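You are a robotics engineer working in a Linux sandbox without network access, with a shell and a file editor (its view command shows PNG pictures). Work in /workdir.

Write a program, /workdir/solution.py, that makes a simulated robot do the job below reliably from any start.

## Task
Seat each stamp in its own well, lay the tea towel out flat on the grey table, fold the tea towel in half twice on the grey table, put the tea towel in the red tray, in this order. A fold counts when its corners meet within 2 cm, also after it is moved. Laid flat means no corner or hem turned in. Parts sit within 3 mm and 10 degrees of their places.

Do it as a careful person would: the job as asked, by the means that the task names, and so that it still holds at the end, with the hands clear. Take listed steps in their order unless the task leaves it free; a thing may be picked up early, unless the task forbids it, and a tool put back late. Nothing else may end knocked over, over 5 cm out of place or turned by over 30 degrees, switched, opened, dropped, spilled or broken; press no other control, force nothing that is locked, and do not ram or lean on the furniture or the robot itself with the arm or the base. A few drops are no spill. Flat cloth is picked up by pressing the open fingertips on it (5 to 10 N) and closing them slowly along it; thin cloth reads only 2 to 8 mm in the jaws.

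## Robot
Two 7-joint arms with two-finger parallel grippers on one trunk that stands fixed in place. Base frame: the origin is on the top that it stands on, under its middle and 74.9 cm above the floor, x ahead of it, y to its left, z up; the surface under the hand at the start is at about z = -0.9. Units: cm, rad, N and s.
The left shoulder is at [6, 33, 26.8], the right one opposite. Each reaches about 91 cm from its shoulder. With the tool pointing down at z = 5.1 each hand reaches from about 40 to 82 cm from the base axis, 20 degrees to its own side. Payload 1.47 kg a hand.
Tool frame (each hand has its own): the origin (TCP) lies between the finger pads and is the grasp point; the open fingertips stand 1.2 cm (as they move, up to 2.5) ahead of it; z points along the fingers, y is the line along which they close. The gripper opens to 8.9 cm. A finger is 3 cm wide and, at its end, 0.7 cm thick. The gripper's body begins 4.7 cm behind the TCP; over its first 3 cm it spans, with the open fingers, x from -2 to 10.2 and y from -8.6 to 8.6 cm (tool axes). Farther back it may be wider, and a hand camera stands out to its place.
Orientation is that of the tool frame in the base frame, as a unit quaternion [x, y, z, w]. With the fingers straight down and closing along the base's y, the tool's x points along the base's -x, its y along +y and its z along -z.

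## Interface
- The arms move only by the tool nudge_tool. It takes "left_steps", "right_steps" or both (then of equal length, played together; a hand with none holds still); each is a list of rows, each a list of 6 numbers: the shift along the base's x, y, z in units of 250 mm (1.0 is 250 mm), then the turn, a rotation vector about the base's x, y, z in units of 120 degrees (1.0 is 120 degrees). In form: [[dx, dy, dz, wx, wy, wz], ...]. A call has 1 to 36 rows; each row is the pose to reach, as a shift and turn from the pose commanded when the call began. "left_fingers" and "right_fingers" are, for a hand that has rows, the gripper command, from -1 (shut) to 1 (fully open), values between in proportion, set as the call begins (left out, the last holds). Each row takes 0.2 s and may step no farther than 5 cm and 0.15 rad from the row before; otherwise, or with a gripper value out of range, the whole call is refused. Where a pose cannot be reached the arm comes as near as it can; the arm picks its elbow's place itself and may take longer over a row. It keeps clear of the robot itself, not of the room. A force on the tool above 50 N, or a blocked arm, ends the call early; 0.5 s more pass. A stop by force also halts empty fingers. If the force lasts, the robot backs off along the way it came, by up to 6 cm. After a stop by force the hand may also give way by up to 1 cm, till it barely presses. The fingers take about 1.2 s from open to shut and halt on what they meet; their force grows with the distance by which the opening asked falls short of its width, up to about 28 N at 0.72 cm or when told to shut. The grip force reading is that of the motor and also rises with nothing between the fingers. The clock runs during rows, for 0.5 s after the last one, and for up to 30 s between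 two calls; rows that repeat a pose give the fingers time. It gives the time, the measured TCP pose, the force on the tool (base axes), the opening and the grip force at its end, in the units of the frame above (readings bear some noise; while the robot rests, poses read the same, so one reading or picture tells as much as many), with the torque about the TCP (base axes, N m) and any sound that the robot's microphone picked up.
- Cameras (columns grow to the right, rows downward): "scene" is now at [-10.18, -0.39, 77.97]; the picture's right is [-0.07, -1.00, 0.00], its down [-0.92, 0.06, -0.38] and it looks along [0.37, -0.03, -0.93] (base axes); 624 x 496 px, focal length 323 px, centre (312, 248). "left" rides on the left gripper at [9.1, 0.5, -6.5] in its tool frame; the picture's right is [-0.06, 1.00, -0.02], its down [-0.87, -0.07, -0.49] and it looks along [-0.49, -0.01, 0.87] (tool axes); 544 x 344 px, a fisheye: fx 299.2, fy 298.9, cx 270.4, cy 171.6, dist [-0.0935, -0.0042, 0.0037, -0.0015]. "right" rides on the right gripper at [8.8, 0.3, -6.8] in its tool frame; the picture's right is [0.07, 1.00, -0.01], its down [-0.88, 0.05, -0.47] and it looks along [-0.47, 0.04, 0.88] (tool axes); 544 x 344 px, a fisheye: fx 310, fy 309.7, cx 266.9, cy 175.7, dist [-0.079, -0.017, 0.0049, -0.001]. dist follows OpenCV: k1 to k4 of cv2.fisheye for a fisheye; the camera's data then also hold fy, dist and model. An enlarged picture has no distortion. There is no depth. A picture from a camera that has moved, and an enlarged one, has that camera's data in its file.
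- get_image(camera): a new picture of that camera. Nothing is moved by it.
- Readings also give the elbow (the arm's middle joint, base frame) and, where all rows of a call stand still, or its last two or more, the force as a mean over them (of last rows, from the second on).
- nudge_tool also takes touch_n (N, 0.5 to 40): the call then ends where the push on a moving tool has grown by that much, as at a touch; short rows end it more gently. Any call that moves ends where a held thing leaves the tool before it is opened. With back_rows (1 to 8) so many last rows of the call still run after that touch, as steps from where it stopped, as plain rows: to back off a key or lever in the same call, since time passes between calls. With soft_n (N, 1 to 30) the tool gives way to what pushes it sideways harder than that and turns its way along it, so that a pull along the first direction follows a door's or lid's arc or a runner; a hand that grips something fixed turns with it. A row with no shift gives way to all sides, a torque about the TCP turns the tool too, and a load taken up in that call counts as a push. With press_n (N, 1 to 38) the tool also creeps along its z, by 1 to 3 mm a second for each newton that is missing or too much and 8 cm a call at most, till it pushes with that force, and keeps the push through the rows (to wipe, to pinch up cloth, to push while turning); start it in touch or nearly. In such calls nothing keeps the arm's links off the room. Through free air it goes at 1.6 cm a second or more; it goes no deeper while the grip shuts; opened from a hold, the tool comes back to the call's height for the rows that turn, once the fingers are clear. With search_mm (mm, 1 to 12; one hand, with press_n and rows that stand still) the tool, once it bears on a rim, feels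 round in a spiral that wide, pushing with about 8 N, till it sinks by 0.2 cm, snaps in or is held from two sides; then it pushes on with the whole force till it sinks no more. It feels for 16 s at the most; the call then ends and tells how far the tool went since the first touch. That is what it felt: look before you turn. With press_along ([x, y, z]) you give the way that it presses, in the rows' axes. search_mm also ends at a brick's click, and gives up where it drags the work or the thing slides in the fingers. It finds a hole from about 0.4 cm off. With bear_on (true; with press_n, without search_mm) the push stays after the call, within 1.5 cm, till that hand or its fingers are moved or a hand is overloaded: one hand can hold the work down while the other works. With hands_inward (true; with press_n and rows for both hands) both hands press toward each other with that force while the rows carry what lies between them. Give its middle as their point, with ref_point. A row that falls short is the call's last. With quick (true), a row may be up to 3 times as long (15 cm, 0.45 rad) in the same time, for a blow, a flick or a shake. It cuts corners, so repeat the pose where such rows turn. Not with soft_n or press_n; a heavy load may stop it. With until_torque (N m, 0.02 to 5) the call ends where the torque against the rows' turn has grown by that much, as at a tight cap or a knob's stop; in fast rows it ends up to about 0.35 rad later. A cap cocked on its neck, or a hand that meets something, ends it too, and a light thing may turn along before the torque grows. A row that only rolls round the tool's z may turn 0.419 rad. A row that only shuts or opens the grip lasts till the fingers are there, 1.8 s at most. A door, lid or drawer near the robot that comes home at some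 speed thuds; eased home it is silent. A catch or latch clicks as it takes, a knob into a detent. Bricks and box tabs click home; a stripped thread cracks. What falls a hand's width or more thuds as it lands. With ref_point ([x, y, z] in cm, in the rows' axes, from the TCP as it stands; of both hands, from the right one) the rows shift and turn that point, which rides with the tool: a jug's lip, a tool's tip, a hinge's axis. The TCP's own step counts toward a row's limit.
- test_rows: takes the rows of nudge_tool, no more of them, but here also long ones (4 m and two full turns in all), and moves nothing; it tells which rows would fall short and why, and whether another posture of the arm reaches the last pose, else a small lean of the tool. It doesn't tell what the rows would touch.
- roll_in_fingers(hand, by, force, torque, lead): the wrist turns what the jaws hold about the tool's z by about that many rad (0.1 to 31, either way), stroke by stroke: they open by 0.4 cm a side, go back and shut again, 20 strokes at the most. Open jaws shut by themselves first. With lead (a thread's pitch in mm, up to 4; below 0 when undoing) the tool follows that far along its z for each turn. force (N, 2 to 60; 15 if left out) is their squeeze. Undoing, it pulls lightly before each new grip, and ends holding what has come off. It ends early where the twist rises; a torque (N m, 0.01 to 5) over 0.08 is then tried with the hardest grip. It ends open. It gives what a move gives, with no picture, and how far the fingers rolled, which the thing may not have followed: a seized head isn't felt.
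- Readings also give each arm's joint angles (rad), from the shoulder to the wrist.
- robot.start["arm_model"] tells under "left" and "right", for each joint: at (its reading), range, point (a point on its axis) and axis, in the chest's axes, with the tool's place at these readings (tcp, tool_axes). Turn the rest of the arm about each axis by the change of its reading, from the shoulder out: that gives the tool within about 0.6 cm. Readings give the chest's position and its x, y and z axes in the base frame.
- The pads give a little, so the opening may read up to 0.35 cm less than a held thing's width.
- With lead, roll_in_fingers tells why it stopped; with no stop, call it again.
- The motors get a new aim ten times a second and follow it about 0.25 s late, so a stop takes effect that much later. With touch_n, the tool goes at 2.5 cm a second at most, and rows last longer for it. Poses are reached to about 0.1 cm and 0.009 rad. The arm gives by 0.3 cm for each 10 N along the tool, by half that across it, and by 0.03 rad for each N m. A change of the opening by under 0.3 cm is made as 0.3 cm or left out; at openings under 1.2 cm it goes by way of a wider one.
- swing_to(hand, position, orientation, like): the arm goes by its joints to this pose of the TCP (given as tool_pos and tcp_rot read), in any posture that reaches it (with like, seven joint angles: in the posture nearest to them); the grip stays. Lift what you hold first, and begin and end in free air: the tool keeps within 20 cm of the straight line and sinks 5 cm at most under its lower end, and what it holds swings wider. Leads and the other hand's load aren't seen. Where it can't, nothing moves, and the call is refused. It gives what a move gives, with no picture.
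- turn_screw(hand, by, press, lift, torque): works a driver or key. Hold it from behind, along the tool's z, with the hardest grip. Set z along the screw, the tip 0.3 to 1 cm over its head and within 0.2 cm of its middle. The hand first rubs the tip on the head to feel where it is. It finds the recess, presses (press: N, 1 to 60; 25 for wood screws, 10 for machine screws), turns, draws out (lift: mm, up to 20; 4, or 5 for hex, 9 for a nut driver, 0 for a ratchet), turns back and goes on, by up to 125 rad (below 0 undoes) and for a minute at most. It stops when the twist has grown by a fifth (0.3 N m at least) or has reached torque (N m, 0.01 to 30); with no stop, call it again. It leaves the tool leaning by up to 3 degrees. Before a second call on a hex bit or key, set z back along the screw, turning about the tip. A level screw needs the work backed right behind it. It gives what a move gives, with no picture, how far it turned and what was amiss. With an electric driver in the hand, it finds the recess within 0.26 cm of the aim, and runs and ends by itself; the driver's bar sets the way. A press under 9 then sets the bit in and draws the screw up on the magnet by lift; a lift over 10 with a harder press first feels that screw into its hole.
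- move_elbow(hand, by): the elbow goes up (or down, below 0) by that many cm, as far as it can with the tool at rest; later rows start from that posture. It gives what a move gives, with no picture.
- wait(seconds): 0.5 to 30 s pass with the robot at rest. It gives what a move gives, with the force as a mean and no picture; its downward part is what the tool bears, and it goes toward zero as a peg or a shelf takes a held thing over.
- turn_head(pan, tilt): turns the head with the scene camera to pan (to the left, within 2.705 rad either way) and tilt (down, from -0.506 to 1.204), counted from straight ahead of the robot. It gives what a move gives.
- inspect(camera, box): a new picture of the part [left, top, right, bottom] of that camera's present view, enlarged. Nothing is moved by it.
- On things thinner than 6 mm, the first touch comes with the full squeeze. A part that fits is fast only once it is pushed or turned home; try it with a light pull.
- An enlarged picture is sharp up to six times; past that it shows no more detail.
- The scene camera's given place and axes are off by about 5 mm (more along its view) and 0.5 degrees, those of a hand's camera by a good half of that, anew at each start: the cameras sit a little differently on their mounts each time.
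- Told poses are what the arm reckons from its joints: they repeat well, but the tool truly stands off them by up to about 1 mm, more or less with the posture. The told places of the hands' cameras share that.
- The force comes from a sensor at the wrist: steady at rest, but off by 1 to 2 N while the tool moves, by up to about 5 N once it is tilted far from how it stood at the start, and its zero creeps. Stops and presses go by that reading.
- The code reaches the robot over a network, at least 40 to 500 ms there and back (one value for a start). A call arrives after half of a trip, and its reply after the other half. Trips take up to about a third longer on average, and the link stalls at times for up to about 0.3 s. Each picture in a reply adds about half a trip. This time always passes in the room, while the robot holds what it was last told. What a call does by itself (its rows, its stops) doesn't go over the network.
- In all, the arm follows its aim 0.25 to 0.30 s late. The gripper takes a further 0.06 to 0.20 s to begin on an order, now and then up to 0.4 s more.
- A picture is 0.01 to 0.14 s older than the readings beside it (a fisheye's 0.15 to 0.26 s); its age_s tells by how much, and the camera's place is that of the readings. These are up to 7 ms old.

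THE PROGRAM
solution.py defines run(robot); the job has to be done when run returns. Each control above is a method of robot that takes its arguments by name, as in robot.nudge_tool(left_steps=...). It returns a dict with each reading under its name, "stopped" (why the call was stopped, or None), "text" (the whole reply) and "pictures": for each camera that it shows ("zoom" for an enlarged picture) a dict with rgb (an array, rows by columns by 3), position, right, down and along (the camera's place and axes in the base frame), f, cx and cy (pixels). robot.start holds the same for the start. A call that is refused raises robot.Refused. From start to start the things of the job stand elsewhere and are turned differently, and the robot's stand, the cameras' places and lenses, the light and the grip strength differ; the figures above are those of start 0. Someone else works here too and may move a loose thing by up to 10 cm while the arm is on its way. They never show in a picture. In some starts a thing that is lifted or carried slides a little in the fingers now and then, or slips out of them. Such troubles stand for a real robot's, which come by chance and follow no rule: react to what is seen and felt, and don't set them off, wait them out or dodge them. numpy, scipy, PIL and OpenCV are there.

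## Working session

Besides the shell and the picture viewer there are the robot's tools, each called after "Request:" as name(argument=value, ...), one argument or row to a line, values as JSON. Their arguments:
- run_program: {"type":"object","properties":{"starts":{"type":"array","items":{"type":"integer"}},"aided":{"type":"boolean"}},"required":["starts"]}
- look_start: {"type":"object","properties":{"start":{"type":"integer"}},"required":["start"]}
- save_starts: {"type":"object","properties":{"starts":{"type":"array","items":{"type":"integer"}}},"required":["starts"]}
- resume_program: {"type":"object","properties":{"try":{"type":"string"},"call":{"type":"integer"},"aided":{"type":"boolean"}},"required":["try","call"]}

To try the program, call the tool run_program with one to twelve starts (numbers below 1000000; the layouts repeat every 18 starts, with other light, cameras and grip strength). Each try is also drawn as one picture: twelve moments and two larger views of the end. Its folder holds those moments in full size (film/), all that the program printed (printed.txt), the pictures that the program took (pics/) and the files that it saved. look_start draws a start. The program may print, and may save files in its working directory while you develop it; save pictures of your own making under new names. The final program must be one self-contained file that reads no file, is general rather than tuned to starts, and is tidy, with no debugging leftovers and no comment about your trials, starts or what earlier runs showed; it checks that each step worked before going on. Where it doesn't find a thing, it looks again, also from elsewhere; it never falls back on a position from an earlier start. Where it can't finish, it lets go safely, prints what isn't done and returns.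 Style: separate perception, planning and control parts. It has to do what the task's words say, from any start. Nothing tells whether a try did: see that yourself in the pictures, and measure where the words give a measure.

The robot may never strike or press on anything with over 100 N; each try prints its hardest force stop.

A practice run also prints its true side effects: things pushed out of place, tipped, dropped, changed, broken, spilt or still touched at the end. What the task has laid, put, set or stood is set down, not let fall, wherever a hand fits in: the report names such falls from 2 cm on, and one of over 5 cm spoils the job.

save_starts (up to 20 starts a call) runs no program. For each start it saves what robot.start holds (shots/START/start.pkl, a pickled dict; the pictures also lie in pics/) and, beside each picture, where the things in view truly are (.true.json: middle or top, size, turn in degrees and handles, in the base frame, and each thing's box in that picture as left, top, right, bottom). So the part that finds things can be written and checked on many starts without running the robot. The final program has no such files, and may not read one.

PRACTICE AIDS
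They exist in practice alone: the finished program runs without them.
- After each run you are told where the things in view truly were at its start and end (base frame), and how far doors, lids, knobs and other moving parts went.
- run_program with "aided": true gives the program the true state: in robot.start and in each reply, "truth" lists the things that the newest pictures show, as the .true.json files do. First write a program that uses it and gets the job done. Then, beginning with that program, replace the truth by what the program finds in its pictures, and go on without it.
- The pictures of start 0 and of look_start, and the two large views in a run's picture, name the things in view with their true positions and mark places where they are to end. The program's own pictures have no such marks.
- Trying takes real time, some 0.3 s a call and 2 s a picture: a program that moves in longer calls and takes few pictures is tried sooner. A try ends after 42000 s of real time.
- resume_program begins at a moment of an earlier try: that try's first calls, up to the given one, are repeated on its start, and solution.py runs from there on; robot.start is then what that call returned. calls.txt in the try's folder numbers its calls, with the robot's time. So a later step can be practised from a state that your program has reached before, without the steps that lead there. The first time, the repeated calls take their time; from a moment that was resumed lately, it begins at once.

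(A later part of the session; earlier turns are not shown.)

```bash
cd /workdir && sed -n 1,420p src/i_towel.py
```

```text
# ======================================================================================
# The job: the tray and the towel
# ======================================================================================

WIDE_PINCH = 4.5      # an opening that gathers all the layers under the fingers
NARROW_PINCH = 3.4    # one that takes the top layer alone
FINGER_WIDTH = 3.0
EDGE_GAP = 1.4        # between the table's edge and a hem that is to be scooped up


class Tray:
    """Slides the tray out of the towel's way and home again, with the left hand."""

    HAND = "left"

    def __init__(self, bench):
        self.bench, self.arms = bench, bench.arms
        self.home = None
        self.box = None       # its outline, as last seen
        self.plan = None      # of its inside
        self.load = None      # the outline of what lay in it then

    def find(self):
        """Its outline, as the hand's camera sees it."""
        self.bench.park()
        rough = find_tray(self.bench.cameras.plan("scene", self.bench.over((42, 30), 0), np.array([27, 34]), 0.2))
        for target in ([rough.centre] if rough else []) + [(42, 36), (42, 20)]:
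            target = self.bench.over(target, 0)
            self.arms.move({self.HAND: viewpoint(self.HAND, target, 46, 0.36)}, opening=FULL_OPENING)
            plan = self.bench.cameras.plan(self.HAND, target, np.array([24, 30]), 0.15)
            box = find_tray(plan)
            if box:
                box = self.box = box.lengthwise(0.0)
                self.plan = Plan(plan.view, self.bench.over(box.centre, 1.5), 20, 0.1, plan.grey, False)
                self.load = load_of(box, self.plan)
                return box
        raise Setback("the tray was not found")

    def make_room(self, up_to):
        """Slide it to the left along the table's far edge, so that its right wall stands at that y."""
        table, box = self.bench.table, self.find()
        self.home = self.home or box
        y = min(up_to, table.point(0.5, 1)[1] - 4 - box.size[1]) + box.size[1] / 2
        return self._slide(box, np.array([table.edge(1).x_at(y) - 2 - box.size[0] / 2, y]), table.yaw)

    def present(self):
        """Slide it to where both hands reach into it."""
        return self._slide(self.find(), np.array([41.0, 24.0]), self.bench.table.yaw)

    def put_back(self):
        if self.home:
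            self._slide(self.find(), self.home.centre, self.home.yaw)

    def _slide(self, box, centre, yaw):
        """Take the tray by the middle of its right wall and slide it. Gives where it then stands."""
        arms, hand, over, grip = self.arms, self.HAND, self.bench.over, (0, -0.98)
        for _ in range(4):
            way = [box._replace(centre=box.centre + share * (centre - box.centre), yaw=box.yaw + share * (yaw - box.yaw))
                   for share in (0.25, 0.5, 0.75, 1.0)]
            if norm(way[-1].corners() - box.corners()).max() < 2:
                return box
            with suppress(Setback):
                arms.move({hand: [Pose(over(box.point(*grip), z), box.yaw) for z in (12, 6.2)]}, opening=2.8)
                if not arms.shift([hand], -2.1 * UP, step=0.5, touch_n=5):
                    arms.stay([hand], 0)
                    arms.move({hand: [Pose(over(stop.point(*grip), 4.1), stop.yaw) for stop in way]}, step=2)
            arms.stay([hand], 2.5)
            arms.shift([hand], 10 * UP)
            box = self.find()
        raise Setback("the tray does not slide")


class Towel:
    """Ways to see and to handle the towel, in a lane between the board and the tray."""

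    def __init__(self, bench, tray):
        self.bench, self.arms, self.cameras, self.over, self.tray = bench, bench.arms, bench.cameras, bench.over, tray
        self.lane = max(bench.board.corners()[:, 1].max() + TOWEL_LENGTH / 2 + 3.5, 0.0)
        self.edge = bench.table.edge(1).x_at(self.lane)
        self.released = np.array([self.edge, self.lane])      # where the fingers last let go of it
        self.plan = None      # in which it was last measured

    def spot(self, back, left=0.0):
        """The point so far back from the table's far edge, and to the left of the lane's middle."""
        table = self.bench.table
        return (table.edge(1).x_at(self.lane), self.lane) + turned((-back, left + 20 * table.yaw), table.yaw)

    def outline(self, plan, flat=False, convex=False):
        on_table = self.bench.table.depth(plan.xy) > (0.2 if flat else 1.0)
        mask = towel_mask(plan, on_table & (self.bench.board.depth(plan.xy) < 0), self.tray.box, convex)
        if plan.area(mask) < 8:
            raise Setback("the towel is not in sight")
        return plan.outline(plan.closed(mask, 1.0) if flat else mask)

    def look(self, camera="scene"):
        plan = self.cameras.plan(camera, self.over((37, self.lane + 2), 0), np.array([29, 33]), 0.125)
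        outline = self.outline(plan)
        return outline, find_corners(plan, outline)

    def measure(self):
        """See the flat or folded towel and the table's edge from above, with the camera that was calibrated."""
        self.bench.park()
        above = viewpoint("right", self.over(self.spot(21), 0), 52, 0.36, 0.0, (0.36, 0))
        self.arms.move({"right": above}, opening=FULL_OPENING)
        self.plan = self.cameras.plan("right", self.over(self.spot(21), 0.3), np.array([27, 28]), 0.1)
        self.bench.table = with_edge_of(self.bench.table, find_table(self.plan))
        return fit_sheet(self.outline(self.plan, flat=True, convex=True))

    def pair(self, middle, height, span, across=np.pi / 2, yaws=(0.0, 0.0), lean=(0.0, 0.0)):
        """Poses for both hands; across is the heading from the right to the left one, and yaws count from it."""
        return {hand: Pose(self.over(middle + SIDE[hand] * span / 2 * direction(across), height), across + yaw, lean)
                for hand, yaw in zip(HANDS, yaws)}

    def through(self, *pairs, **options):
        return self.arms.move({hand: [pair[hand] for pair in pairs] for hand in HANDS}, **options)

    def holds(self, hand):
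        return hand in self.arms.gripping and self.arms.opening(hand) > 0.04

    def check(self, hands=HANDS):
        if not all(self.holds(hand) for hand in hands):
            raise Setback("the towel is not in the fingers")

    def carry(self, *pairs, step=3.0):
        self.through(*pairs, step=step)
        self.check()

    def press_on(self, hands, force):
        for _ in range(6):
            self.arms.stay(hands, rows=4, press_n=force)
            if all(self.arms.force(hand)[2] > 0.4 * force for hand in hands):
                return
        raise Setback("the fingers do not reach the towel")

    def pinch(self, hands):
        """Press the open fingertips on the cloth, close them along it and lift. Tells whether it is held."""
        self.arms.stay(hands, rows=3, press_n=10)
        self.arms.stay(hands, 1.25, press_n=10)
        self.arms.stay(hands, 0.5)
        return self.shut_and_lift(hands)

    def shut_and_lift(self, hands):
        arms = self.arms
        with suppress(Setback):
            arms.shift(hands, 0.3 * UP, opening=0)
            arms.stay(hands, 0, rows=2)
            arms.shift(hands, 1.5 * UP, step=1)
        return all(self.holds(hand) for hand in hands)

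    def unpinch(self, hands):
        """Open the fingers while they press, which draws the pinched ridge flat again."""
        self.released = np.mean([self.arms.position(hand)[:2] for hand in hands], 0)
        self.arms.stay(hands, rows=2, press_n=5)
        self.arms.stay(hands, 3.0, press_n=5)
        self.arms.stay(hands, 6.0, rows=2, press_n=5)

    def sweep(self, hands, outward):
        """One finger pins the cloth while the other, as they open, strokes it in that direction."""
        self.press_on(hands, 4)
        for opening in (2.85, 4.45, 6.05):
            self.arms.shift(hands, 0.8 * outward, step=0.4, opening=opening, press_n=4)
        self.arms.shift(hands, 7 * UP, step=2)

    def set_down(self, hand):
        """Lay what the hand holds down in the lane."""
        place = np.clip(self.arms.position(hand)[:2], (22, self.lane - 17), (self.edge - 13, self.lane + 18))
        with suppress(Setback):
            self.arms.go(hand, self.over(place, 4.0), step=3)
            self.unpinch([hand])
        self.arms.stay([hand], 6.0)
        self.arms.shift([hand], 10 * UP, step=3)

    def let_go(self):
        """Put down whatever is held and park the hands."""
        for hand in sorted(HANDS, key=lambda hand: (self.holds(hand), self.arms.position(hand)[0])):
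            with suppress(Setback):
                if self.holds(hand):
                    self.set_down(hand)
                else:
                    self.arms.stay([hand], max(3.0, self.arms.opening(hand)))
                    self.arms.shift([hand], max(0.0, 14 - self.arms.position(hand)[2]) * UP)
                self.bench.park([hand])


class Spreading(Towel):
    """Lays the towel out flat: by the two corners of a long hem it is drawn over the table's edge."""

    handled = False       # whether it may lie in folds from an earlier go

    def run(self, handled):
        self.handled = handled
        self.tray.make_room(self.lane + TOWEL_LENGTH / 2 + 6.5)
        self.bench.park()
        self._take_long_hem()
        self._lay_down()
        return self._smooth()

    def _abreast(self, x, height, span, yaws=(0.0, 0.0), lean=0.0, aside=0.0):
        """The hands on either side of the lane, in line with the table's edge."""
        return self.pair(self.spot(self.edge - x, aside), height, span, np.pi / 2 + self.bench.table.yaw,
                         np.subtract(yaws, np.pi / 2), (lean, 0.0))

    def _take_long_hem(self):
        """Get hold of one corner, and fan the towel out so that its neighbour on a long hem comes free."""
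        first = first_corner(*self.look(), self.released)
        hand, other, side = first.hand, OTHER[first.hand], SIDE[first.hand]
        if side * (first.tip[1] - self.lane) < -14:
            self.bench.park([other], 48)
        self._take(hand, first)
        tail = self._hang_out(hand) if self.handled or not first.true else self._turn_heap(hand)
        outline, corners = self.look()
        if not first.true and any(corner.true for corner in corners):
            raise Setback("a corner has only now come free")
        end = far_end(outline, corners, tail, hand, self.arms.position(hand)[:2])
        twist = np.pi if end.outward[0] > -0.3 else 0.0
        self._take(other, end, twist)
        self._fan_out(hand, np.array([-0.63, np.pi / 2 - twist])[::side] * side)
        second = partner(self.look()[1], hand, self.arms.position(hand)[:2])
        if second is None:
            raise Setback("no long hem was found")
        self._take(other, second)

    def _take(self, hand, corner, twist=0.0):
        """Look at the corner from close by and pinch it."""
        def pose(height):
            place, yaw = corner_grip(corner)
            return Pose(self.over(place, height), yaw + twist)

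        for opening in np.linspace(NARROW_PINCH if self.handled else WIDE_PINCH, WIDE_PINCH, 4):
            self.arms.move({hand: pose(13)}, opening=opening)
            plan = self.cameras.plan(hand, self.over(corner.tip, 0.1), 10, 0.08)
            corner = seen_again(corner, plan, self.outline(plan))
            if corner is None:
                raise Setback("the corner has moved")
            self.arms.move({hand: pose(tip_ahead(opening) + 0.7)}, step=3)
            if self.pinch([hand]):
                return
        raise Setback("the towel cannot be pinched")

    def _turn_heap(self, hand):
        """Drag the held corner round to the hand's own side. Gives the direction in which the far end lies."""
        side = SIDE[hand]
        self.arms.move({hand: [Pose(self.over((21, self.lane + 10 * side), 7), 0.4 * side),
                               Pose(self.over((31, self.lane + 23 * side), 9), -0.1 * side)]}, step=3)
        self.check([hand])
        return 1.0, -0.5 * side

    def _hang_out(self, hand):
        """Let the towel hang and trail it along the lane. Gives the direction in which the far end lies."""
        side = SIDE[hand]
        self.arms.move({hand: [Pose(self.over(self.arms.position(hand), 12)), Pose(self.over((30, self.lane), 38)),
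                               Pose(self.over((18, self.lane - 4 * side), 55), -1.7 * side)]}, step=4)
        self.arms.stay([hand], rows=3)
        self.check([hand])
        self.arms.go(hand, self.over((58, self.lane + 14 * side), 22), -1.7 * side, step=3)
        self.check([hand])
        return -1.0, -0.4 * side

    def _fan_out(self, hand, yaws):
        """Stretch the towel between the hands and drag it broadside on; then only that hand holds on."""
        def hold(x, height, lean=0.0):
            return self._abreast(x, height, span, yaws, lean, 2 + 3 * SIDE[hand])

        span, other = self._stretch(36, 32, yaws, 47, -0.2) - 1.5, OTHER[hand]
        self.carry(hold(22, 36, -0.4), step=2)
        self.arms.stay(HANDS, rows=3)
        self.carry(hold(34, 23, -0.3), hold(self.edge - 5, 9), step=2.5)
        self.arms.go(other, self.over(self.arms.position(other), 4.5))
        self.arms.stay([other], 6.0)
        self.arms.shift([other], 10 * UP, step=3)
        self.bench.park([other])

    def _stretch(self, x, height, yaws, most, lean=0.0):
        """Raise both hands, swing them round to the sides of the lane and draw the towel taut. Gives their span."""
        self.arms.move({hand: Pose(self.over(self.arms.position(hand), 16)) for hand in HANDS}, step=3.5)
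        span, (left, right) = max(self.arms.span(), 24), (self.arms.position(hand)[:2] for hand in HANDS)
        halfway = self.pair((left + right) / 4 + (x / 2, self.lane / 2), (16 + height) / 2, span,
                            heading(unit(left - right) + (0, 1)), np.subtract(yaws, np.pi / 2), (lean / 2, 0.0))
        self.carry(halfway, self._abreast(x, height, span, yaws, lean), step=3.5)
        self.through(self._abreast(x, height, max(most, span), yaws, lean), step=0.3, touch_n=2.5)
        self.check()
        return self.arms.span()

    def _lay_down(self):
        def hold(x, height, lean=0.0):
            return self._abreast(x, height, span, lean=lean)

        span = self._stretch(48, 37, (0.0, 0.0), TOWEL_LENGTH + 1) - 0.7
        if not TOWEL_LENGTH - 12 < span < TOWEL_LENGTH - 0.5:
            raise Setback("this is not a long hem")
        end = self.edge - TOWEL_WIDTH - 2
        self.carry(hold(self.edge + 3, 36, 0.3), hold(self.edge + 3, 19, 0.3), step=2)
        self.carry(hold(self.edge - 12, 10), hold(end - 1.5, 6), hold(end + 0.5, 3.2), step=2.2)
        self.unpinch(HANDS)
        self.arms.shift(HANDS, np.array([-1.5, 0, 0]), step=0.5, press_n=4)
        self.arms.shift(HANDS, 6 * UP, step=3)

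    def _smooth(self):
        """Stroke the wrinkles out, pull the towel square, and see that nothing is turned in."""
        sheet = self.measure()
        for attempt in range(6):
            if sheet.lacking.max() > 11 or sheet.gaps.max() > 4:
                raise Setback("the towel did not open")
            strokes = (hem_strokes(sheet) if attempt < 3 else []) or squaring_strokes(sheet)
            if not strokes:
                break
            for left, right, by in strokes:
                self._pull(sheet.inside(left), sheet.inside(right), by)
            sheet = self.measure()
        for _ in range(2):
            if sheet.gaps.max() > 0.85:
                for corner in np.flatnonzero(sheet.gaps > 0.85):
                    self._iron(sheet, corner)
                sheet = self.measure()
        if not (lies_flat(sheet) and all(stripes_at(self.plan, sheet, corner, corner ^ 1) > 0.55 for corner in range(4))):
            raise Setback("a corner or a hem is turned in")
        return sheet

    def _pull(self, left, right, by):
        """Press the fingertips on two points of the towel and slide them apart."""
        arms, points, aside = self.arms, dict(zip(HANDS, (left, right))), self._abreast(38, 14, 44)
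        near, far = sorted(HANDS, key=lambda hand: points[hand][0])
        yaws = {near: 1.3 * SIDE[near] * (abs(left[1] - right[1]) < 20), far: 0.0}
        self.through(aside, opening=1.5)
        for hand in (near, far):
            arms.go(hand, self.over(points[hand], 7), yaws[hand])
        arms.move({hand: Pose(self.over(points[hand], 3.0), yaws[hand]) for hand in HANDS}, step=3)
        arms.stay(HANDS, rows=2, press_n=4)
        arms.move({hand: arms.shifted(hand, at(SIDE[hand] * by * unit(left - right), 0)) for hand in HANDS},
                  step=0.4, press_n=4)
        for hand in (far, near):
            arms.move({hand: [arms.shifted(hand, 5 * UP), aside[hand]]})

    def _iron(self, sheet, corner):
        """Flatten a ridge or a tip that stands up at a corner."""
        hand, outward = HANDS[corner // 2], unit(sheet.corners[corner] - sheet.inside(corner))
        self.through(self._abreast(38, 14, 44), opening=1.25)
        self.arms.move({hand: [Pose(self.over(sheet.inside(corner, 1.9), z), wrap(heading(outward) + np.pi / 2, np.pi))
                               for z in (7, 3.0)]}, step=3.5)
        self.sweep([hand], at(outward, 0))


class Folding(Towel):
    """Folds the towel and carries it. All its layers are taken at once, by scooping them up at the table's edge."""

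    def first_fold(self, flat):
        self._fold(FLAT, flat, -0.3, HANDS)
        return self._crease(HALVED, FLAT.scoop, print_row_shows)

    def second_fold(self, half):
        self._fold(HALVED, half, 0.05, ["left"])
        return self._crease(QUARTERED, HALVED.scoop, stripes_show)

    def put_in_tray(self, packet):
        """Turn the folded towel round, take it by its open end and lay it into the tray."""
        arms, scoop = self.arms, QUARTERED.scoop
        self.bench.park()
        self._slide(QUARTERED, packet.rolled(2))
        tray = self.tray.present()
        self._take_far_edge(QUARTERED, self.measure())
        span = norm(self._tips("left") - self._tips("right"))
        arms.move({hand: scoop.way(hand, self._tips(hand), self.bench.table.yaw, PEELING) for hand in HANDS}, step=2)
        feet = {hand: self.over(tray.point(1, 0) + turned((-6.2, SIDE[hand] * span / 2), tray.yaw), TRAY_FLOOR) for hand in HANDS}
        for stops in (LAYING[:1], LAYING[1:]):
            arms.move({hand: scoop.way(hand, feet[hand], tray.yaw, stops) for hand in HANDS}, step=1.5)
            arms.stay(HANDS, rows=3)
            self.check()
        self._release(scoop, tray.yaw, OFF_THE_LOAD)
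        self._pat(scoop, tray.yaw, {hand: feet[hand] + at(1.5 * direction(tray.yaw), QUARTERED.height) for hand in HANDS})
        self._check_load()

    def take_from_tray(self):
        """Bring a towel that landed badly in the tray back onto the table."""
        self.tray.find()
        if self.tray.load:
            self.arms.move({"left": [Pose(self.over(self.tray.load.centre, z), 0.0) for z in (14, 4.4)]}, 3, WIDE_PINCH)
            self.press_on(["left"], 6)
            if self.pinch(["left"]):
                self.arms.move({"left": [Pose(self.over(point, 42)) for point in (self.tray.load.centre, self.spot(22))]}, 3)
            self.let_go()

    def _check_load(self):
        self.tray.find()
        load = self.tray.load
        if not (load and np.abs(load.size - QUARTERED.size - 0.7).max() < 2.8
                and stripes_show(self.tray.plan, Sheet(load.corners(), np.zeros(4), 0.0).rolled(2))):
            raise Setback("the towel does not lie folded in the tray")

    @staticmethod
    def _in_shape(stage, sheet):
        sheet = stage.facing(sheet)
        if sheet is None:
            raise Setback("the towel's corners do not meet")
        return sheet

    def _tips(self, hand):
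        return self.arms.position(hand) + tip_ahead(self.arms.opening(hand)) * self.arms.axes(hand)[:, 2]

    def _goal(self, stage):
        """Where the middle of the towel's far edge has to lie."""
        return self.spot(EDGE_GAP, 0 if stage is FLAT else -self.lane)

    def _fold(self, stage, sheet, spare, guides):
        """Lay the far hem onto the near one, in line with the corners that the guiding hands see.

        The hem is carried taut, or its middle would droop backward, and is eased just before it lands.
        The fingertips stop short of the near hem by the length of cloth that they hold, and by spare for its bend.
        """
        def swing(part, ease):
            ways = {hand: turned(self._inset(hand, near[hand]) - starts[hand], -yaw) for hand in HANDS}
            aside = np.mean([ways[hand][1] for hand in guides])
            feet = {hand: starts[hand] + turned((ways[hand][0] + held[hand] + spare, aside - SIDE[hand] * ease), yaw)
                    for hand in HANDS}
            self.arms.move({hand: scoop.folding_arc(hand, self.over(starts[hand], height), self.over(feet[hand], height), yaw)[part]
                            for hand in HANDS}, step=2)
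            self.check()

        scoop, held, near = self._take_far_edge(stage, sheet)
        yaw, height, give = self.bench.table.yaw, 0.5 + 1.7 * stage.height, 0.006 * stage.size[1]
        self.arms.move({hand: self.arms.shifted(hand, at(turned((0, 5 * give * SIDE[hand]), yaw), 0)) for hand in HANDS},
```

```bash
cd /workdir && sed -n 420,540p src/i_towel.py; cat src/z_run.py; cat src/g_plan.py
```

```text
        self.arms.move({hand: self.arms.shifted(hand, at(turned((0, 5 * give * SIDE[hand]), yaw), 0)) for hand in HANDS},
                       step=0.1, touch_n=1.8)
        starts = {hand: self._tips(hand)[:2] for hand in HANDS}
        swing(slice(8), give)
        for hand, seen in self._corners_seen(stage, near, -1).items():
            near[hand] += (seen - near[hand]) * (0.5, 0.9)      # the slanting view tells less about depth
        swing(slice(8, 10), give)
        swing(slice(10, None), 1.6 * give)
        self._lay_lip(scoop, yaw, self._release(scoop, yaw, OFF_THE_FOLD))

    def _crease(self, stage, scoop, hem_shows):
        """See that the new fold has come out well, and press both its ends flat."""
        sheet = self.measure()
        self._in_shape(stage, sheet)
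        if not hem_shows(self.plan, sheet):
            raise Setback("the hem lies turned back")
        self.bench.park()
        self._pat(scoop, sheet.yaw, {hand: self.over(sheet.inside(corner, 1.3), stage.height) for hand, corner in zip(HANDS, (0, 3))})
        return self._in_shape(stage, self.measure())

    def _pat(self, scoop, yaw, points):
        self.arms.move({hand: scoop.way(hand, points[hand], yaw, ((0, 6, 0), (0, 0.3, 0))) for hand in HANDS}, 3, 1.25)
        self.press_on(HANDS, 6)
        self.arms.shift(HANDS, 6 * UP, step=3)

    def _take_far_edge(self, stage, sheet):
        """Bring the towel to the table's edge and scoop it up there.

        Gives the scoop and, for each hand, how much cloth it holds and where the near corner on its side lies.
        """
        for _ in range(5):
            sheet, edge, yaw = self._in_shape(stage, sheet), self.bench.table.edge(1), self.bench.table.yaw
            far = dict(zip(HANDS, sheet.corners[[0, 3]]))
            self.bench.park()
            if max(abs(edge.distance(far[hand]) - EDGE_GAP) for hand in HANDS) > 0.6 or norm(sheet.point(1, 0) - self._goal(stage)) > 3:
                self._slide(stage, sheet)
            else:
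                scoop = stage.scoop.within_reach({hand: self.over(edge.foot(self._inset(hand, far[hand])), 0) for hand in HANDS}, yaw)
                self._astride(scoop, far, 6)
                far = self._corners_seen(stage, far, 1)
                if len(far) == len(HANDS):
                    behind = {hand: np.clip(edge.distance(far[hand]) - EDGE_GAP, -1.0, 1.3) for hand in HANDS}
                    scoop = scoop._replace(lip=scoop.lip + max(behind.values()))
                    self._astride(scoop, far, 5)
                    self._astride(scoop, far, stage.height + 0.2)
                    drawn = sheet._replace(corners=sheet.corners - (EDGE_GAP + scoop.lip) * edge.normal)
                    if self._scoop(scoop):
                        return scoop, {hand: scoop.lip - behind[hand] for hand in HANDS}, dict(zip(HANDS, drawn.corners[1:3]))
                    self.arms.stay(HANDS, 6.5)
                    self.arms.shift(HANDS, 6 * UP, step=2)
                    self.bench.park()
                    self._slide(stage, drawn)
            sheet = self.measure()
        raise Setback("the towel does not come to the table's edge")

    def _corners_seen(self, stage, expected, end):
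        """Those of the far (1) or near (-1) corners that the hands' cameras find near where they are expected."""
        seen = {}
        for hand in HANDS:
            with suppress(Setback):
                plan = self.cameras.plan(hand, self.over(expected[hand], 0.7 * stage.height), 9, 0.06)
                seen[hand] = corner_near(self.outline(plan, flat=True), expected[hand],
                                         turned(np.diag((end, SIDE[hand])), self.bench.table.yaw))
        return {hand: corner for hand, corner in seen.items() if corner is not None}

    def _slide(self, stage, sheet):
        """Press the spread fingertips on the towel and move it as a whole, until its far edge lies along the table's."""
        def route(hand, shares, z):
            return [Pose(at(middle + share * shift + turned(points[hand] - middle, share * turn), z), sheet.yaw + share * turn)
                    for share in shares]

        arms, opening, middle = self.arms, 7.0, sheet.point(0, 0)
        points = {hand: sheet.point(*place) for hand, place in stage.presses.items()}
        turn = wrap(self.bench.table.yaw - sheet.yaw - 0.8) + 0.8
        shift = self._goal(stage) - turned(sheet.point(1, 0) - middle, turn) - middle
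        arms.move({hand: route(hand, [0], self.bench.z + 10) for hand in points}, opening=opening)
        arms.move({hand: route(hand, [0], self.bench.z + tip_ahead(opening) + 0.9) for hand in points}, step=3)
        self.press_on(points, 4)
        shares = np.linspace(0, 1, 2 + int(abs(turn) / 0.12))[1:]
        arms.move({hand: route(hand, shares, arms.position(hand)[2]) for hand in points}, step=1.5, press_n=4)
        arms.shift(points, 6 * UP, step=3)

    def _inset(self, hand, corner):
        return corner + turned((0, -SIDE[hand] * FINGER_WIDTH / 2), self.bench.table.yaw)

    def _astride(self, scoop, corners, height):
        table = self.bench.table
        hems = {hand: self.over(table.edge(1).foot(self._inset(hand, corners[hand]), EDGE_GAP), height) for hand in HANDS}
        self.arms.move({hand: scoop.astride(hand, hems[hand], table.yaw) for hand in HANDS}, 3, scoop.opening)

    def _scoop(self, scoop):
        """The near finger draws the hem over the table's edge, and the far one turns it up between the pads."""
        arms, edge = self.arms, self.bench.table.edge(1)
        self.press_on(HANDS, 5)
        for width in (scoop.opening, 3.5, 2.2, 1.25):
            inside = 0.1 + width / 2 * np.sin(scoop.lean) ** 2
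            arms.move({hand: arms.shifted(hand, at((inside - edge.distance(self._tips(hand))) * edge.normal, 0))
                       for hand in HANDS}, 0.4, width, press_n=5)
        return self.shut_and_lift(HANDS)

    def _release(self, scoop, yaw, stops):
        """Open wide and leave so that the rear fingers brush the upturned hem down. Gives where they held it."""
        feet = {hand: self._tips(hand) for hand in HANDS}
        self.arms.stay(HANDS, 2.5)
        self.arms.move({hand: scoop.way(hand, feet[hand], yaw, stops, 6.5) for hand in HANDS}, 1.0, 6.5)
        return feet

    def _lay_lip(self, scoop, yaw, feet):
        """Stroke the hem that the fingers held at those points flat."""
        lean = 0.08
        for up, step in ((4.5, 2), (-0.2, 1.5)):
            self.arms.move({hand: scoop.pose(hand, feet[hand] + at(turned((3.0, 0.3 * SIDE[hand]), yaw), up), yaw, lean)
                            for hand in HANDS}, step, 1.25)
        self.sweep(HANDS, at(-direction(yaw), lean))

# ======================================================================================
# The job as a whole
# ======================================================================================

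STEPS = ("seat the stamps", "lay the towel out flat", "fold it once", "fold it again", "put it in the tray")
TROUBLES = (Setback, ValueError, IndexError, cv2.error)      # a picture that shows too little can make a fit fail


class Job:
    """Takes the steps in their order and keeps track of those that stand done."""

    def __init__(self, robot):
        self.bench = Bench(robot)
        self.stamps, self.tray = Stamps(self.bench), Tray(self.bench)
        self.done = []

    def work(self):
        self.bench.get_to_know()
        self.stamps.run()
        self.done = [STEPS[0]]
        spreading, folding = Spreading(self.bench, self.tray), Folding(self.bench, self.tray)
        for attempt in range(12):
            try:
                sheet = spreading.run(handled=attempt > 0)
                self.done.append(STEPS[1])
                for name, step in zip(STEPS[2:], (folding.first_fold, folding.second_fold, folding.put_in_tray)):
                    sheet = step(sheet)
                    self.done.append(name)
                return
            except TROUBLES as trouble:
                print(f"Starting over with the towel: {trouble}.")
            del self.done[1:]
            folding.let_go()
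            with suppress(*TROUBLES):
                folding.take_from_tray()
        raise Setback("the towel could not be folded and put away")

    def check_stamps(self):
        """See that the stamps still sit in their wells."""
        if self.done:
            self.done.remove(STEPS[0])
            self.stamps.run()
            self.done.append(STEPS[0])


def run(robot):
    job = Job(robot)
    for part in (job.work, job.tray.put_back, job.check_stamps, job.bench.park):
        try:
            part()
        except TROUBLES as trouble:
            print(f"Gave up: {trouble}.")
    undone = [step for step in STEPS if step not in job.done]
    print(f"Not done: {', '.join(undone)}." if undone else "All steps are done.")
def loose_end(outline, tip):
    """A point of the outline where the towel can be taken, be it a corner or not."""
    inward = unit(outline[norm(outline - tip) < 6].mean(0) - tip)
    return Corner(tip, turned(inward, 0.7), turned(inward, -0.7), 0.0)


def first_corner(outline, corners, tried):
    """A free corner within easy reach and away from the place that was tried last, or else the heap's nearest end."""
    def worth(corner):
        return min(corner.score, 0.88) + 0.003 * norm(corner.tip - tried) - norm(reach_lean(corner.hand, at(corner.tip, 0)))

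    return max((corner for corner in corners if corner.true), key=worth,
               default=loose_end(outline, outline[outline[:, 0].argmin()]))


def far_end(outline, corners, toward, hand, held):
    """The corner diagonally across from the one in the hand, or else the end that lies farthest in that direction."""
    tips = [corner.tip for corner in corners if corner.true and corner.hand == hand
            and norm(corner.tip - held) > 25 and unit(corner.tip - held) @ corner.outward > 0.6]
    return loose_end(outline, max(tips or outline, key=lambda tip: (min(norm(tip - held), 22), tip @ toward)))


def partner(corners, hand, held):
    """The tip of the fanned-out towel that shares its long hem with the corner in the hand, or None."""
    corners = [corner.suited_to(OTHER[hand]) for corner in corners if corner.hand != hand or not corner.true]
    fitting = [corner for corner in corners
               if 24 < norm(held - corner.tip) < TOWEL_LENGTH and unit(held - corner.tip) @ corner.long > 0.6]
    best = max(fitting, key=lambda corner: (corner.true, -corner.tip[0]), default=None)
    return best and best._replace(score=1.0)


def corner_grip(corner):
    """Where to pinch and with what yaw: at a true corner the fingers close along the long hem."""
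    if not corner.true:
        return corner.tip - 3.3 * corner.outward, heading(-corner.outward)
    inward = turned(corner.long, SIDE[corner.hand] * np.pi / 2)
    return corner.tip + 3.1 * corner.long + 1.7 * inward, heading(inward)


def hem_strokes(sheet):
    """For each hem that is not straight yet: the corners for the left and the right hand, and how far to pull."""
    hems = ((1, 0), (1, 2), (3, 2), (0, 3))
    return [(*hems[i], 0.5 + sheet.lacking[i] / 2) for i in np.argsort(sheet.lacking) if sheet.lacking[i] > 1.0]


def squaring_strokes(sheet):
    """The pull along the shorter diagonal, if the towel lies askew."""
    diagonal = (1, 3) if sheet.skew > 0 else (0, 2)
    return [(*diagonal, 0.4 + 0.32 * abs(sheet.skew))] if abs(sheet.skew) > 0.9 else []


def lies_flat(sheet):
    """Its edges are straight and in proportion, and the cloth fills all four corners."""
    scale = sheet.size[1] / TOWEL_LENGTH
    misfit = np.abs(sheet.sides - scale * np.tile((TOWEL_WIDTH, TOWEL_LENGTH), 2)).max()
    return 0.93 < scale < 1.1 and misfit < 1.8 and sheet.gaps.max() < 1.3 and sheet.dent < 1.5


class Scoop(namedtuple("Scoop", "lean lip splay")):
    """How the fingers take a hem at the table's edge.

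    The hand leans outward, so that its far finger reaches under the hem, and lip cm of cloth come to
    stand between the pads. Hands that are close together stand back to back and splay apart.
    """

    @property
    def opening(self):
        return (self.lip + 2.5) / np.cos(self.lean)

    def axes(self, hand, ahead, lean):
        """The fingers close along the heading ahead; leant, the far one reaches lower."""
        inward = ahead - SIDE[hand] * np.pi / 2
        return leaning(-lean * direction(ahead)) @ tool_axes(inward + np.pi * (self.splay > 0), self.splay * direction(inward))

    def pose(self, hand, tips, ahead, lean=0.0, opening=0.0):
        axes = self.axes(hand, ahead, lean)
        return exact_pose(hand, tips - tip_ahead(opening) * axes[:, 2], axes)

    def within_reach(self, tips, ahead):
        """The same scoop, leaning no more than the arms' length allows at those points."""
        for lean in np.linspace(self.lean, 0.3, 25):
            if all(arm_stretch(hand, tips[hand], self.axes(hand, ahead, lean)[:, 2]) < LONGEST_STRETCH for hand in tips):
                break
        return self._replace(lean=lean)

    def astride(self, hand, hem, ahead):
        """The pose with the near fingertip on the cloth behind that point of the hem."""
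        half = self.opening / 2
        to_middle = at((half * np.cos(self.lean) - self.lip) * direction(ahead), -half * np.sin(self.lean))
        return self.pose(hand, hem + to_middle, ahead, self.lean, self.opening)

    def folding_arc(self, hand, start, goal, ahead):
        """The way of the held hem over the fold. It comes down at a slant, so that it never draws the fold too far."""
        poses = []
        for angle in np.linspace(0, np.pi, 13)[1:]:
            left = (1 + np.cos(angle)) / 2
            tips = goal + left * (start - goal) + min(0.36 * np.sin(angle), 0.9 * left) * norm(goal - start) * UP
            poses.append(self.pose(hand, tips, ahead, self.lean * max(0.0, 1 - angle)))
        return poses

    def way(self, hand, origin, ahead, stops, opening=0.0):
        """Poses for stops that each tell how far ahead of origin, how far above it, and the lean."""
        return [self.pose(hand, origin + at(forward * direction(ahead), up), ahead, lean, opening) for forward, up, lean in stops]


class Stage(namedtuple("Stage", "size slack height presses scoop")):
    """How the towel lies at the table's edge when flat, folded once or folded twice.

    size is its depth and breadth, slack by how much a poor fold may enlarge them, and height that of
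    its top layer. presses tell where the hands slide it, in fractions of the half extents.
    """

    def facing(self, sheet, ahead=0.6):
        """The sheet with the edge that is to be taken as its far one, or None if it is out of shape."""
        def fits(one):
            excess = one.sides - np.tile(self.size, 2)
            return (excess > -2.5).all() and (excess < np.tile(self.slack, 2)).all() and one.gaps.max() < 2.6

        return max(filter(fits, map(sheet.rolled, range(4))), key=lambda one: np.cos(one.yaw - ahead), default=None)


FLAT = Stage((TOWEL_WIDTH, TOWEL_LENGTH), (3, 3), 0.3, {"left": (0.85, 0.76), "right": (0.85, -0.76)}, Scoop(0.45, 2.2, 0.0))
HALVED = Stage((TOWEL_LENGTH, TOWEL_WIDTH / 2), (2.6, 1.5), 0.6, {"left": (0.78, 0), "right": (-0.78, 0)}, Scoop(0.48, 2.4, 0.12))
QUARTERED = Stage((TOWEL_LENGTH / 2, TOWEL_WIDTH / 2), (1.9, 2.4), 1.1, {"left": (0.1, 0)}, Scoop(0.52, 3.7, 0.12))

PEELING = ((-1, 5, 0.35), (-4, 11, 0.3), (-9, 16, 0.25), (-14, 20, 0.2), (-16, 25, 0.2))
LAYING = ((-18, 25, 0.3), (-18, 21, 0.3), (-16, 18, 0.3), (-10, 14, 0.3), (-5, 9, 0.3), (-1.5, 4, 0.25), (0, 1.6, 0.25))
OFF_THE_FOLD = ((-1.6, 0.7, 0.15), (-4.5, 1.1, 0.25), (-4.5, 5.0, 0.15))
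OFF_THE_LOAD = ((1.6, 1.1, -0.2), (5.8, 1.2, -0.2), (5.8, 5.4, -0.2))
```

```bash
cd /workdir && cat src/d_towel.py; cat dev/full.py; cat dev/e26.py; cat dev/b.sh
```

```text
# ======================================================================================
# Perception: the towel
# ======================================================================================

TOWEL_LENGTH, TOWEL_WIDTH = 43.0, 31.0
HEM = 1.6             # from a short edge to the nearer of its two stripes


def towel_mask(plan, allowed, tray, convex):
    """The cream cloth with its coloured print, told from the grey by tint and brightness."""
    walls = tray_mask(plan) | (tray.depth(plan.xy) > -2) & (plan.red > 0.3)
    red_glow = plan.grown(walls, 6) | (tray.depth(plan.xy) > -6)
    allowed = allowed & plan.seen & ~plan.grown(walls, 0.45)
    cream = plan.opened(allowed & (plan.yellow > 0.04) & (plan.yellow < 0.25) & (np.abs(plan.red) < 0.1), 0.4)
    tint = np.hypot(np.where(plan.yellow > 0, plan.yellow, 0.4 * plan.yellow), 0.6 * plan.red)
    marks = (plan.light > 110) & (plan.grown(allowed, -0.5) & (tint > 0.2) | plan.grown(allowed, -1.5) & cream & ~red_glow)
    printed = allowed & printed_area(plan, marks, convex)
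    bright = np.log(plan.rgb.mean(-1) + 4)
    table, white = even_patches(plan, allowed & (tint < 0.045), bright, printed)
    bare = plan.closed(allowed & (tint < 0.025) & ~white, plan.cell) & ~plan.grown(cream | printed, 2.5)

    def spread(image):
        small = cv2.resize(image.astype(np.float32), None, fx=plan.cell, fy=plan.cell, interpolation=cv2.INTER_AREA)
        return cv2.GaussianBlur(small, (0, 0), 5)

    usual = bright[bare].mean() if bare.any() else bright.max()
    ground = cv2.resize((spread(bright * bare) + 1e-4 * usual) / (spread(bare) + 1e-4), bright.shape[::-1])
    score = tint / 0.045 + np.clip((bright - ground - 0.04) / 0.12, -0.3, 0.75) + 0.5 * (white | plan.glare & ~table)
    score[printed & plan.glare] = 2
    fingers = bright < ground - 1.0
    mask = plan.closed(plan.opened(allowed & ~fingers & (score > 1 + 0.45 * red_glow), plan.cell), 0.25)
    return ndi.binary_fill_holes(largest(mask & plan.grown(plan.opened(mask, 0.45), 0.4), printed))


def printed_area(plan, marks, convex):
    """Where the towel must be even if glare hides it: between its figures, and a hem's width beside its stripes."""
    red = marks & (plan.red > 0.25)
    slope = np.gradient(plan.blurred(red, 0.15))
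    twice = (slope[0] + 1j * slope[1]) ** 2
    grain = (plan.blurred(twice.real, 0.7) + 1j * plan.blurred(twice.imag, 0.7)) / (plan.blurred(abs(twice), 0.7) + 1e-9)
    stripes = red & (abs(grain) > 0.6) & ~plan.grown(plan.opened(red, 0.5), 0.5)
    stripes &= np.any(plan.parts(plan.grown(stripes, 0.6), 9), 0)
    cloth = marks.copy()
    for by in np.linspace(-HEM, HEM, 9):
        cells = np.argwhere(stripes) + np.int32(np.rint(by / plan.cell * direction(np.angle(grain[stripes]) / 2)))
        cloth[tuple(np.clip(cells, 0, np.array(cloth.shape) - 1).T)] = True
    cloth &= largest(plan.grown(cloth, 2.5), cloth)
    return hull(cloth) if convex else plan.closed(cloth, 4)


def even_patches(plan, pale, bright, printed):
    """Of the even patches without tint: the table, and those where strong light has bleached the cloth."""
    even = pale & (ndi.gaussian_gradient_magnitude(bright, 0.15 / plan.cell) < 0.1 * plan.cell)
    labels = ndi.label(even)[0]

    def areas(mask):
        return np.bincount(labels.ravel(), mask.ravel())[labels] * plan.cell ** 2

    table = even & (areas(~plan.grown(printed, 3)) > 5)
    return plan.grown(table, 0.3), plan.grown(even & ~table & (areas(bright < np.log(215)) < 0.1 * areas(even)), 0.3)


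class Corner(namedtuple("Corner", "tip short long score")):
    """A point of the towel's outline, the ways along its two hems, and how true a corner it is."""

    @property
    def true(self):
        return self.score > 0.75

    @property
    def outward(self):
        return -unit(self.short + self.long)

    @property
    def hand(self):
        """The hand on whose side it lies once its long hem is the one nearest to the robot."""
        return "left" if cross(self.short, self.long) < 0 else "right"

    def suited_to(self, hand):
        """The same tip, with its hems taken so that it lies on that hand's side."""
        return self if self.hand == hand else Corner(self.tip, self.long, self.short, 0.0)


def stripe_score(plan, tip, short, long):
    """Likeness (up to 1) to the two red stripes that run beside a short hem."""
    depth, along = np.arange(0.4, 4.9, 0.1), np.arange(0.4, 2.5, 0.3)[:, None]
    red = np.clip(plan.sample(plan.red, tip + short * along[..., None] + long * depth[:, None]), 0, 0.6)
    red, best = red - red.mean(), 0.0
    for first in np.arange(1.35, 3.0, 0.1):
        for scale in (0.85, 1.0):
            for slope in (-0.2, -0.1, 0.0, 0.1, 0.2):
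                x = (depth - first - slope * (along - 0.8)) / scale
                model = np.exp(-(x / 0.27) ** 2) + np.exp(-((x - 1.17) / 0.27) ** 2)
                best = max(best, (model * red).mean() / model.std() / (red.std() + 0.01))
    return best


def find_corners(plan, outline):
    ahead, behind = np.roll(outline, -30, 0) - outline, np.roll(outline, 30, 0) - outline
    angle = np.arctan2(cross(ahead, behind), (ahead * behind).sum(1)) % (2 * np.pi)
    angle = ndi.uniform_filter1d(angle, 11, mode="wrap")
    corners = []
    for i in np.flatnonzero((angle == ndi.minimum_filter1d(angle, 41, mode="wrap")) & (angle < 2.35)):
        tip, hems = outline[i], []
        for way in (1, -1):
            points = outline[(i + way * np.arange(11, 42)) % len(outline)]
            middle = points.mean(0)
            along = np.linalg.svd(points - middle)[2][0]
            hems.append((middle, along * np.sign(along @ (middle - tip))))
        sharp = meeting(*hems, tip)
        tip = sharp if norm(sharp - tip) < 2 else tip
        either = [Corner(tip, a, b, stripe_score(plan, tip, a, b)) for (_, a), (_, b) in (hems, hems[::-1])]
        corners.append(max(either, key=lambda c: c.score))
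    return corners


def seen_again(corner, plan, outline):
    """The corner as a closer picture shows it, or None if the towel is no longer there."""
    near = [seen for seen in find_corners(plan, outline)
            if norm(seen.tip - corner.tip) < 3.5 and seen.outward @ corner.outward > 0.6]
    if near:
        seen = max(near, key=lambda seen: seen.score - 0.1 * norm(seen.tip - corner.tip))
        return seen.suited_to(corner.hand)._replace(score=corner.score)
    nearest = outline[norm(outline - corner.tip).argmin()]
    return corner._replace(tip=nearest) if norm(nearest - corner.tip) < 2.5 else None


class Sheet(namedtuple("Sheet", "corners gaps dent")):
    """The towel lying flat or folded.

    corners are where its straightened edges meet: far left, near left, near right, far right.
    gaps tell how far the cloth stays short of each, dent how far an edge stays behind its line.
    """

    def point(self, ahead, left):
        """The point at those fractions (-1 to 1) of the way from the middle to the edges."""
        weights = [(1 + ahead * a) * (1 + left * b) / 4 for a, b in ((1, 1), (-1, 1), (-1, -1), (1, -1))]
        return weights @ self.corners

    @property
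    def sides(self):
        """The lengths of the left, near, right and far edge."""
        return norm(self.corners - np.roll(self.corners, -1, 0))

    @property
    def yaw(self):
        """The heading at right angles to the far edge."""
        return heading(self.corners[0] - self.corners[3]) - np.pi / 2

    def rolled(self, quarters):
        """The same sheet, with another edge counted as the far one."""
        return Sheet(np.roll(self.corners, quarters, 0), np.roll(self.gaps, quarters), self.dent)

    def inside(self, corner, by=2.2):
        """The point so far inside both edges at that corner."""
        here = self.corners[corner]
        return here + (by + 0.5 * self.gaps[corner]) * unit(self.corners[[corner - 1, corner - 3]] - here).sum(0)

    @property
    def lacking(self):
        """By how much each edge is shorter than that of the flat towel."""
        return np.tile((TOWEL_WIDTH, TOWEL_LENGTH), 2) - self.sides

    @property
    def size(self):
        return self.sides.reshape(2, 2).mean(0)

    @property
    def skew(self):
        """By how much the diagonal from the far left corner is the longer one."""
        return norm(self.corners[0] - self.corners[2]) - norm(self.corners[1] - self.corners[3])


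def fit_sheet(outline):
    corners = Box.around(outline).corners()
    for _ in range(2):
        marks = [norm(outline - corner).argmin() for corner in corners]
        lines, dent = [], 0.0
        for first, last in zip(marks, np.roll(marks, -1)):
            points = outline[(first + np.int32(np.linspace(0.1, 0.9, 100) * ((last - first) % len(outline)))) % len(outline)]
            along, middle = cv2.fitLine(points.astype(np.float32), cv2.DIST_HUBER, 0.3, 0.01, 0.001).reshape(2, 2)
            lines.append((middle, along))
            dent = max(dent, cross(along * np.sign(along @ (points[-1] - points[0])), points - middle).max())
        corners = np.array([meeting(lines[i - 1], lines[i], corners[i]) for i in range(4)])
    return Sheet(corners, norm(outline - corners[:, None]).min(1), dent)


def print_row_shows(plan, sheet):
    """Whether the row of figures beside the near long hem is in view all along; a hem that is turned back hides it."""
    row = np.linspace(sheet.inside(1, 4.3), sheet.inside(2, 4.3), 300)
    return plan.sample(np.hypot(plan.yellow - 0.12, plan.red) > 0.2, row).reshape(3, -1).mean(1).min() > 0.1


def stripes_at(plan, sheet, corner, neighbour):
    """How clearly (up to 1) the stripes run from that corner beside the edge that leads to its neighbour."""
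    tip = sheet.corners[corner]
    short, long = unit(sheet.corners[[neighbour, neighbour - 2]] - tip)
    return max(stripe_score(plan, tip + 1.5 * short + behind * long, short, long) for behind in (-0.3, 0.8))


def stripes_show(plan, sheet):
    """Whether the top layer's stripes run beside the near edge at the near left corner."""
    return stripes_at(plan, sheet, 1, 2) > 0.7


def corner_near(outline, expected, normals):
    """The corner between the edges that face those two ways, or None if there is none near expected."""
    places = (outline - expected) @ normals.T
    corner = max(places[norm(places) < 4.5], key=np.sum, default=np.zeros(2)).copy()
    for axis in (0, 1, 0, 1):
        edge = (np.abs(places[:, 1 - axis] - corner[1 - axis] + 1.5) < 0.8) & (np.abs(places[:, axis] - corner[axis]) < 2.2)
        if edge.sum() < 4:
            return None
        corner[axis] = np.percentile(places[edge, axis], 60)
    return expected + corner @ normals if norm(corner) < 4 else None


def meeting(one, other, otherwise):
    """Where two lines, each a point and a direction, cross if they do so clearly."""
    (p, u), (q, v) = one, other
    return p + u * cross(q - p, v) / cross(u, v) if abs(cross(u, v)) > 0.3 else otherwise


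# ---- logs for whole runs
def _sb(self, *a):
    Exception.__init__(self, *a); log("SETBACK", *a, [f.name for f in traceback.extract_stack()[-5:-1] if f.name != "g"])
Setback.__init__ = _sb
def wrap_log(cls, name, after=None, before=None):
    f = getattr(cls, name)
    def g(self, *a, **k):
        _S["tag"] = name
        if before: before(self, *a)
        r = f(self, *a, **k)
        if after: after(self, r, *a)
        return r
    setattr(cls, name, g)
def aided(): return bool(_S["truth"])
def spread(s, tag):
    if not aided(): return log(tag)
    s.arms.call("get_image", camera="scene"); t = thing("tea towel"); C = np.array(t["own_corners"])
    log(tag, "d03 d12 d01 d32", [float(norm(C[i] - C[j]).round(1)) for i, j in ((0, 3), (1, 2), (0, 1), (3, 2))], "all", norm(C - C[:, None]).max().round(1), t["lies_open"], "C", C.tolist(), "yaw", round(s.bench.table.yaw, 3), "z", round(s.bench.z, 2))
def jaws(s, hands, tag, reach=8, ahead=2.0):
    _S["tag"] = tag
    if aided():
        for h in hands: s.cameras.look(h, s.arms.position(h) + ahead * s.arms.axes(h)[:, 2], reach)
def hands_log(s, hands): return [(h[0], (s.arms.position(h) + TIP * s.arms.axes(h)[:, 2]).round(2).tolist(), s.arms.opening(h), s.arms.squeeze(h)) for h in hands]
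wrap_log(Bench, "get_to_know", lambda s, r: log("TABLE", round(s.z, 2), s.table))
wrap_log(Stamps, "_pick", lambda s, r, shape, *a: log("PICK", shape.name, s._held_face(r).centre, s.arms.opening("right")))
wrap_log(Stamps, "_seat", lambda s, r, hold, well, *a: log("SEAT", r, s._held_face(hold).centre - well.centre))
def save_state(b):
    with open("state.pkl", "wb") as f: pickle.dump((tuple(b.table), tuple(b.board), b.z, b.cameras.errors, b.cameras.greys), f)
wrap_log(Stamps, "run", lambda s, r: log("STAMPS DONE"))
wrap_log(Stamps, "_measure_holder", lambda s, r: save_state(s.bench))
wrap_log(Towel, "look", lambda s, r, *a: log("LOOK", round(cv2.contourArea(r[0].astype(np.float32))), [(c.tip.round(1).tolist(), round(float(c.score), 2), c.hand[0]) for c in r[1] if c.score > 0.5]))
wrap_log(Towel, "measure", lambda s, r: log("SHEET", r.corners.astype(float).round(1).tolist(), "sides", r.sides, "skew", round(r.skew, 2), "gaps", r.gaps, "dent", round(r.dent, 2)))
wrap_log(Towel, "pinch", lambda s, r, hands: log("PINCH", r, hands_log(s, hands)))
wrap_log(Spreading, "_stretch", lambda s, r, *a: log("SPAN", round(r, 1)))
wrap_log(Spreading, "_iron", lambda s, r, sheet, c: log("BRUSH", c))
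wrap_log(Spreading, "run", lambda s, r, *a: spread(s, "FLAT"))
wrap_log(Tray, "find", lambda s, r: log("TRAY", r.centre, r.size, round(np.degrees(r.yaw), 1), s.load and (s.load.centre - r.centre, s.load.size)))
wrap_log(Tray, "put_back", lambda s, r: spread(s, "HOME"))
wrap_log(Folding, "_scoop", lambda s, r, *a: (log("SCOOP", hands_log(s, HANDS)), spread(s, "scooped"), _S.get("pics") and jaws(s, HANDS, "scooped")), lambda s, sc: log("LEAN", round(sc.lean, 2)))
def seen_log(s, r, stage, expected, end):
    yaw = s.bench.table.yaw
    if len(r) < 2: log("HOVER failed", end, list(r))
    C = np.array(thing("tea towel")["own_corners"])[:, :2] if aided() else np.zeros((0, 2))
    log("SEEN", end, [(turned(r[h] - expected[h], -yaw).round(1).tolist(), [turned(c - r[h], -yaw).round(1).tolist() for c in C if norm(c - r[h]) < 5]) for h in r])
wrap_log(Folding, "_corners_seen", seen_log)
wrap_log(Folding, "_release", lambda s, r, *a: (spread(s, "released"), jaws(s, HANDS, "released", 8, 7)), lambda s, *a: (log("FEET", hands_log(s, HANDS)), spread(s, "placed"), jaws(s, HANDS, "placed")))
if hasattr(Folding, "_lay_lip"): wrap_log(Folding, "_lay_lip", lambda s, r, *a: spread(s, "laid"))
wrap_log(Folding, "first_fold", lambda s, r, *a: spread(s, "FOLD1"))
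wrap_log(Folding, "second_fold", lambda s, r, *a: spread(s, "FOLD2"))
wrap_log(Folding, "_check_load", None, lambda s: spread(s, "LOADED"))
_run0 = run
def run(robot):
    try: _run0(robot); log("END")
    except Exception as e: log("END", repr(e), traceback.format_exc()[-700:])
# whole job, with one forced restart after a fold or after loading
_sr = Spreading.run
def _sr2(self, handled):
    _S["rounds"] = _S.get("rounds", 0) + 1
    if _S["rounds"] > 7: raise RuntimeError("enough")
    log("ROUND", _S["rounds"])
    return _sr(self, handled)
Spreading.run = _sr2
def _force(name):
    f = getattr(Folding, name)
    def g(self, sheet):
        r = f(self, sheet)
        key = round(self.arms.robot.start["pictures"]["left"]["f"] + self.arms.robot.start["pictures"]["right"]["cx"], 1)
        if MODES.get(key, "put_in_tray") == name and not _S.get("forced"):
            _S["forced"] = True
            raise Setback("forced")
        return r
    setattr(Folding, name, g)
for _n in ("first_fold", "second_fold", "put_in_tray"): _force(_n)
cd /workdir; cat src/*.py dev/dbg.py "$@" > solution.py && python3 dev/names.py solution.py; date
```

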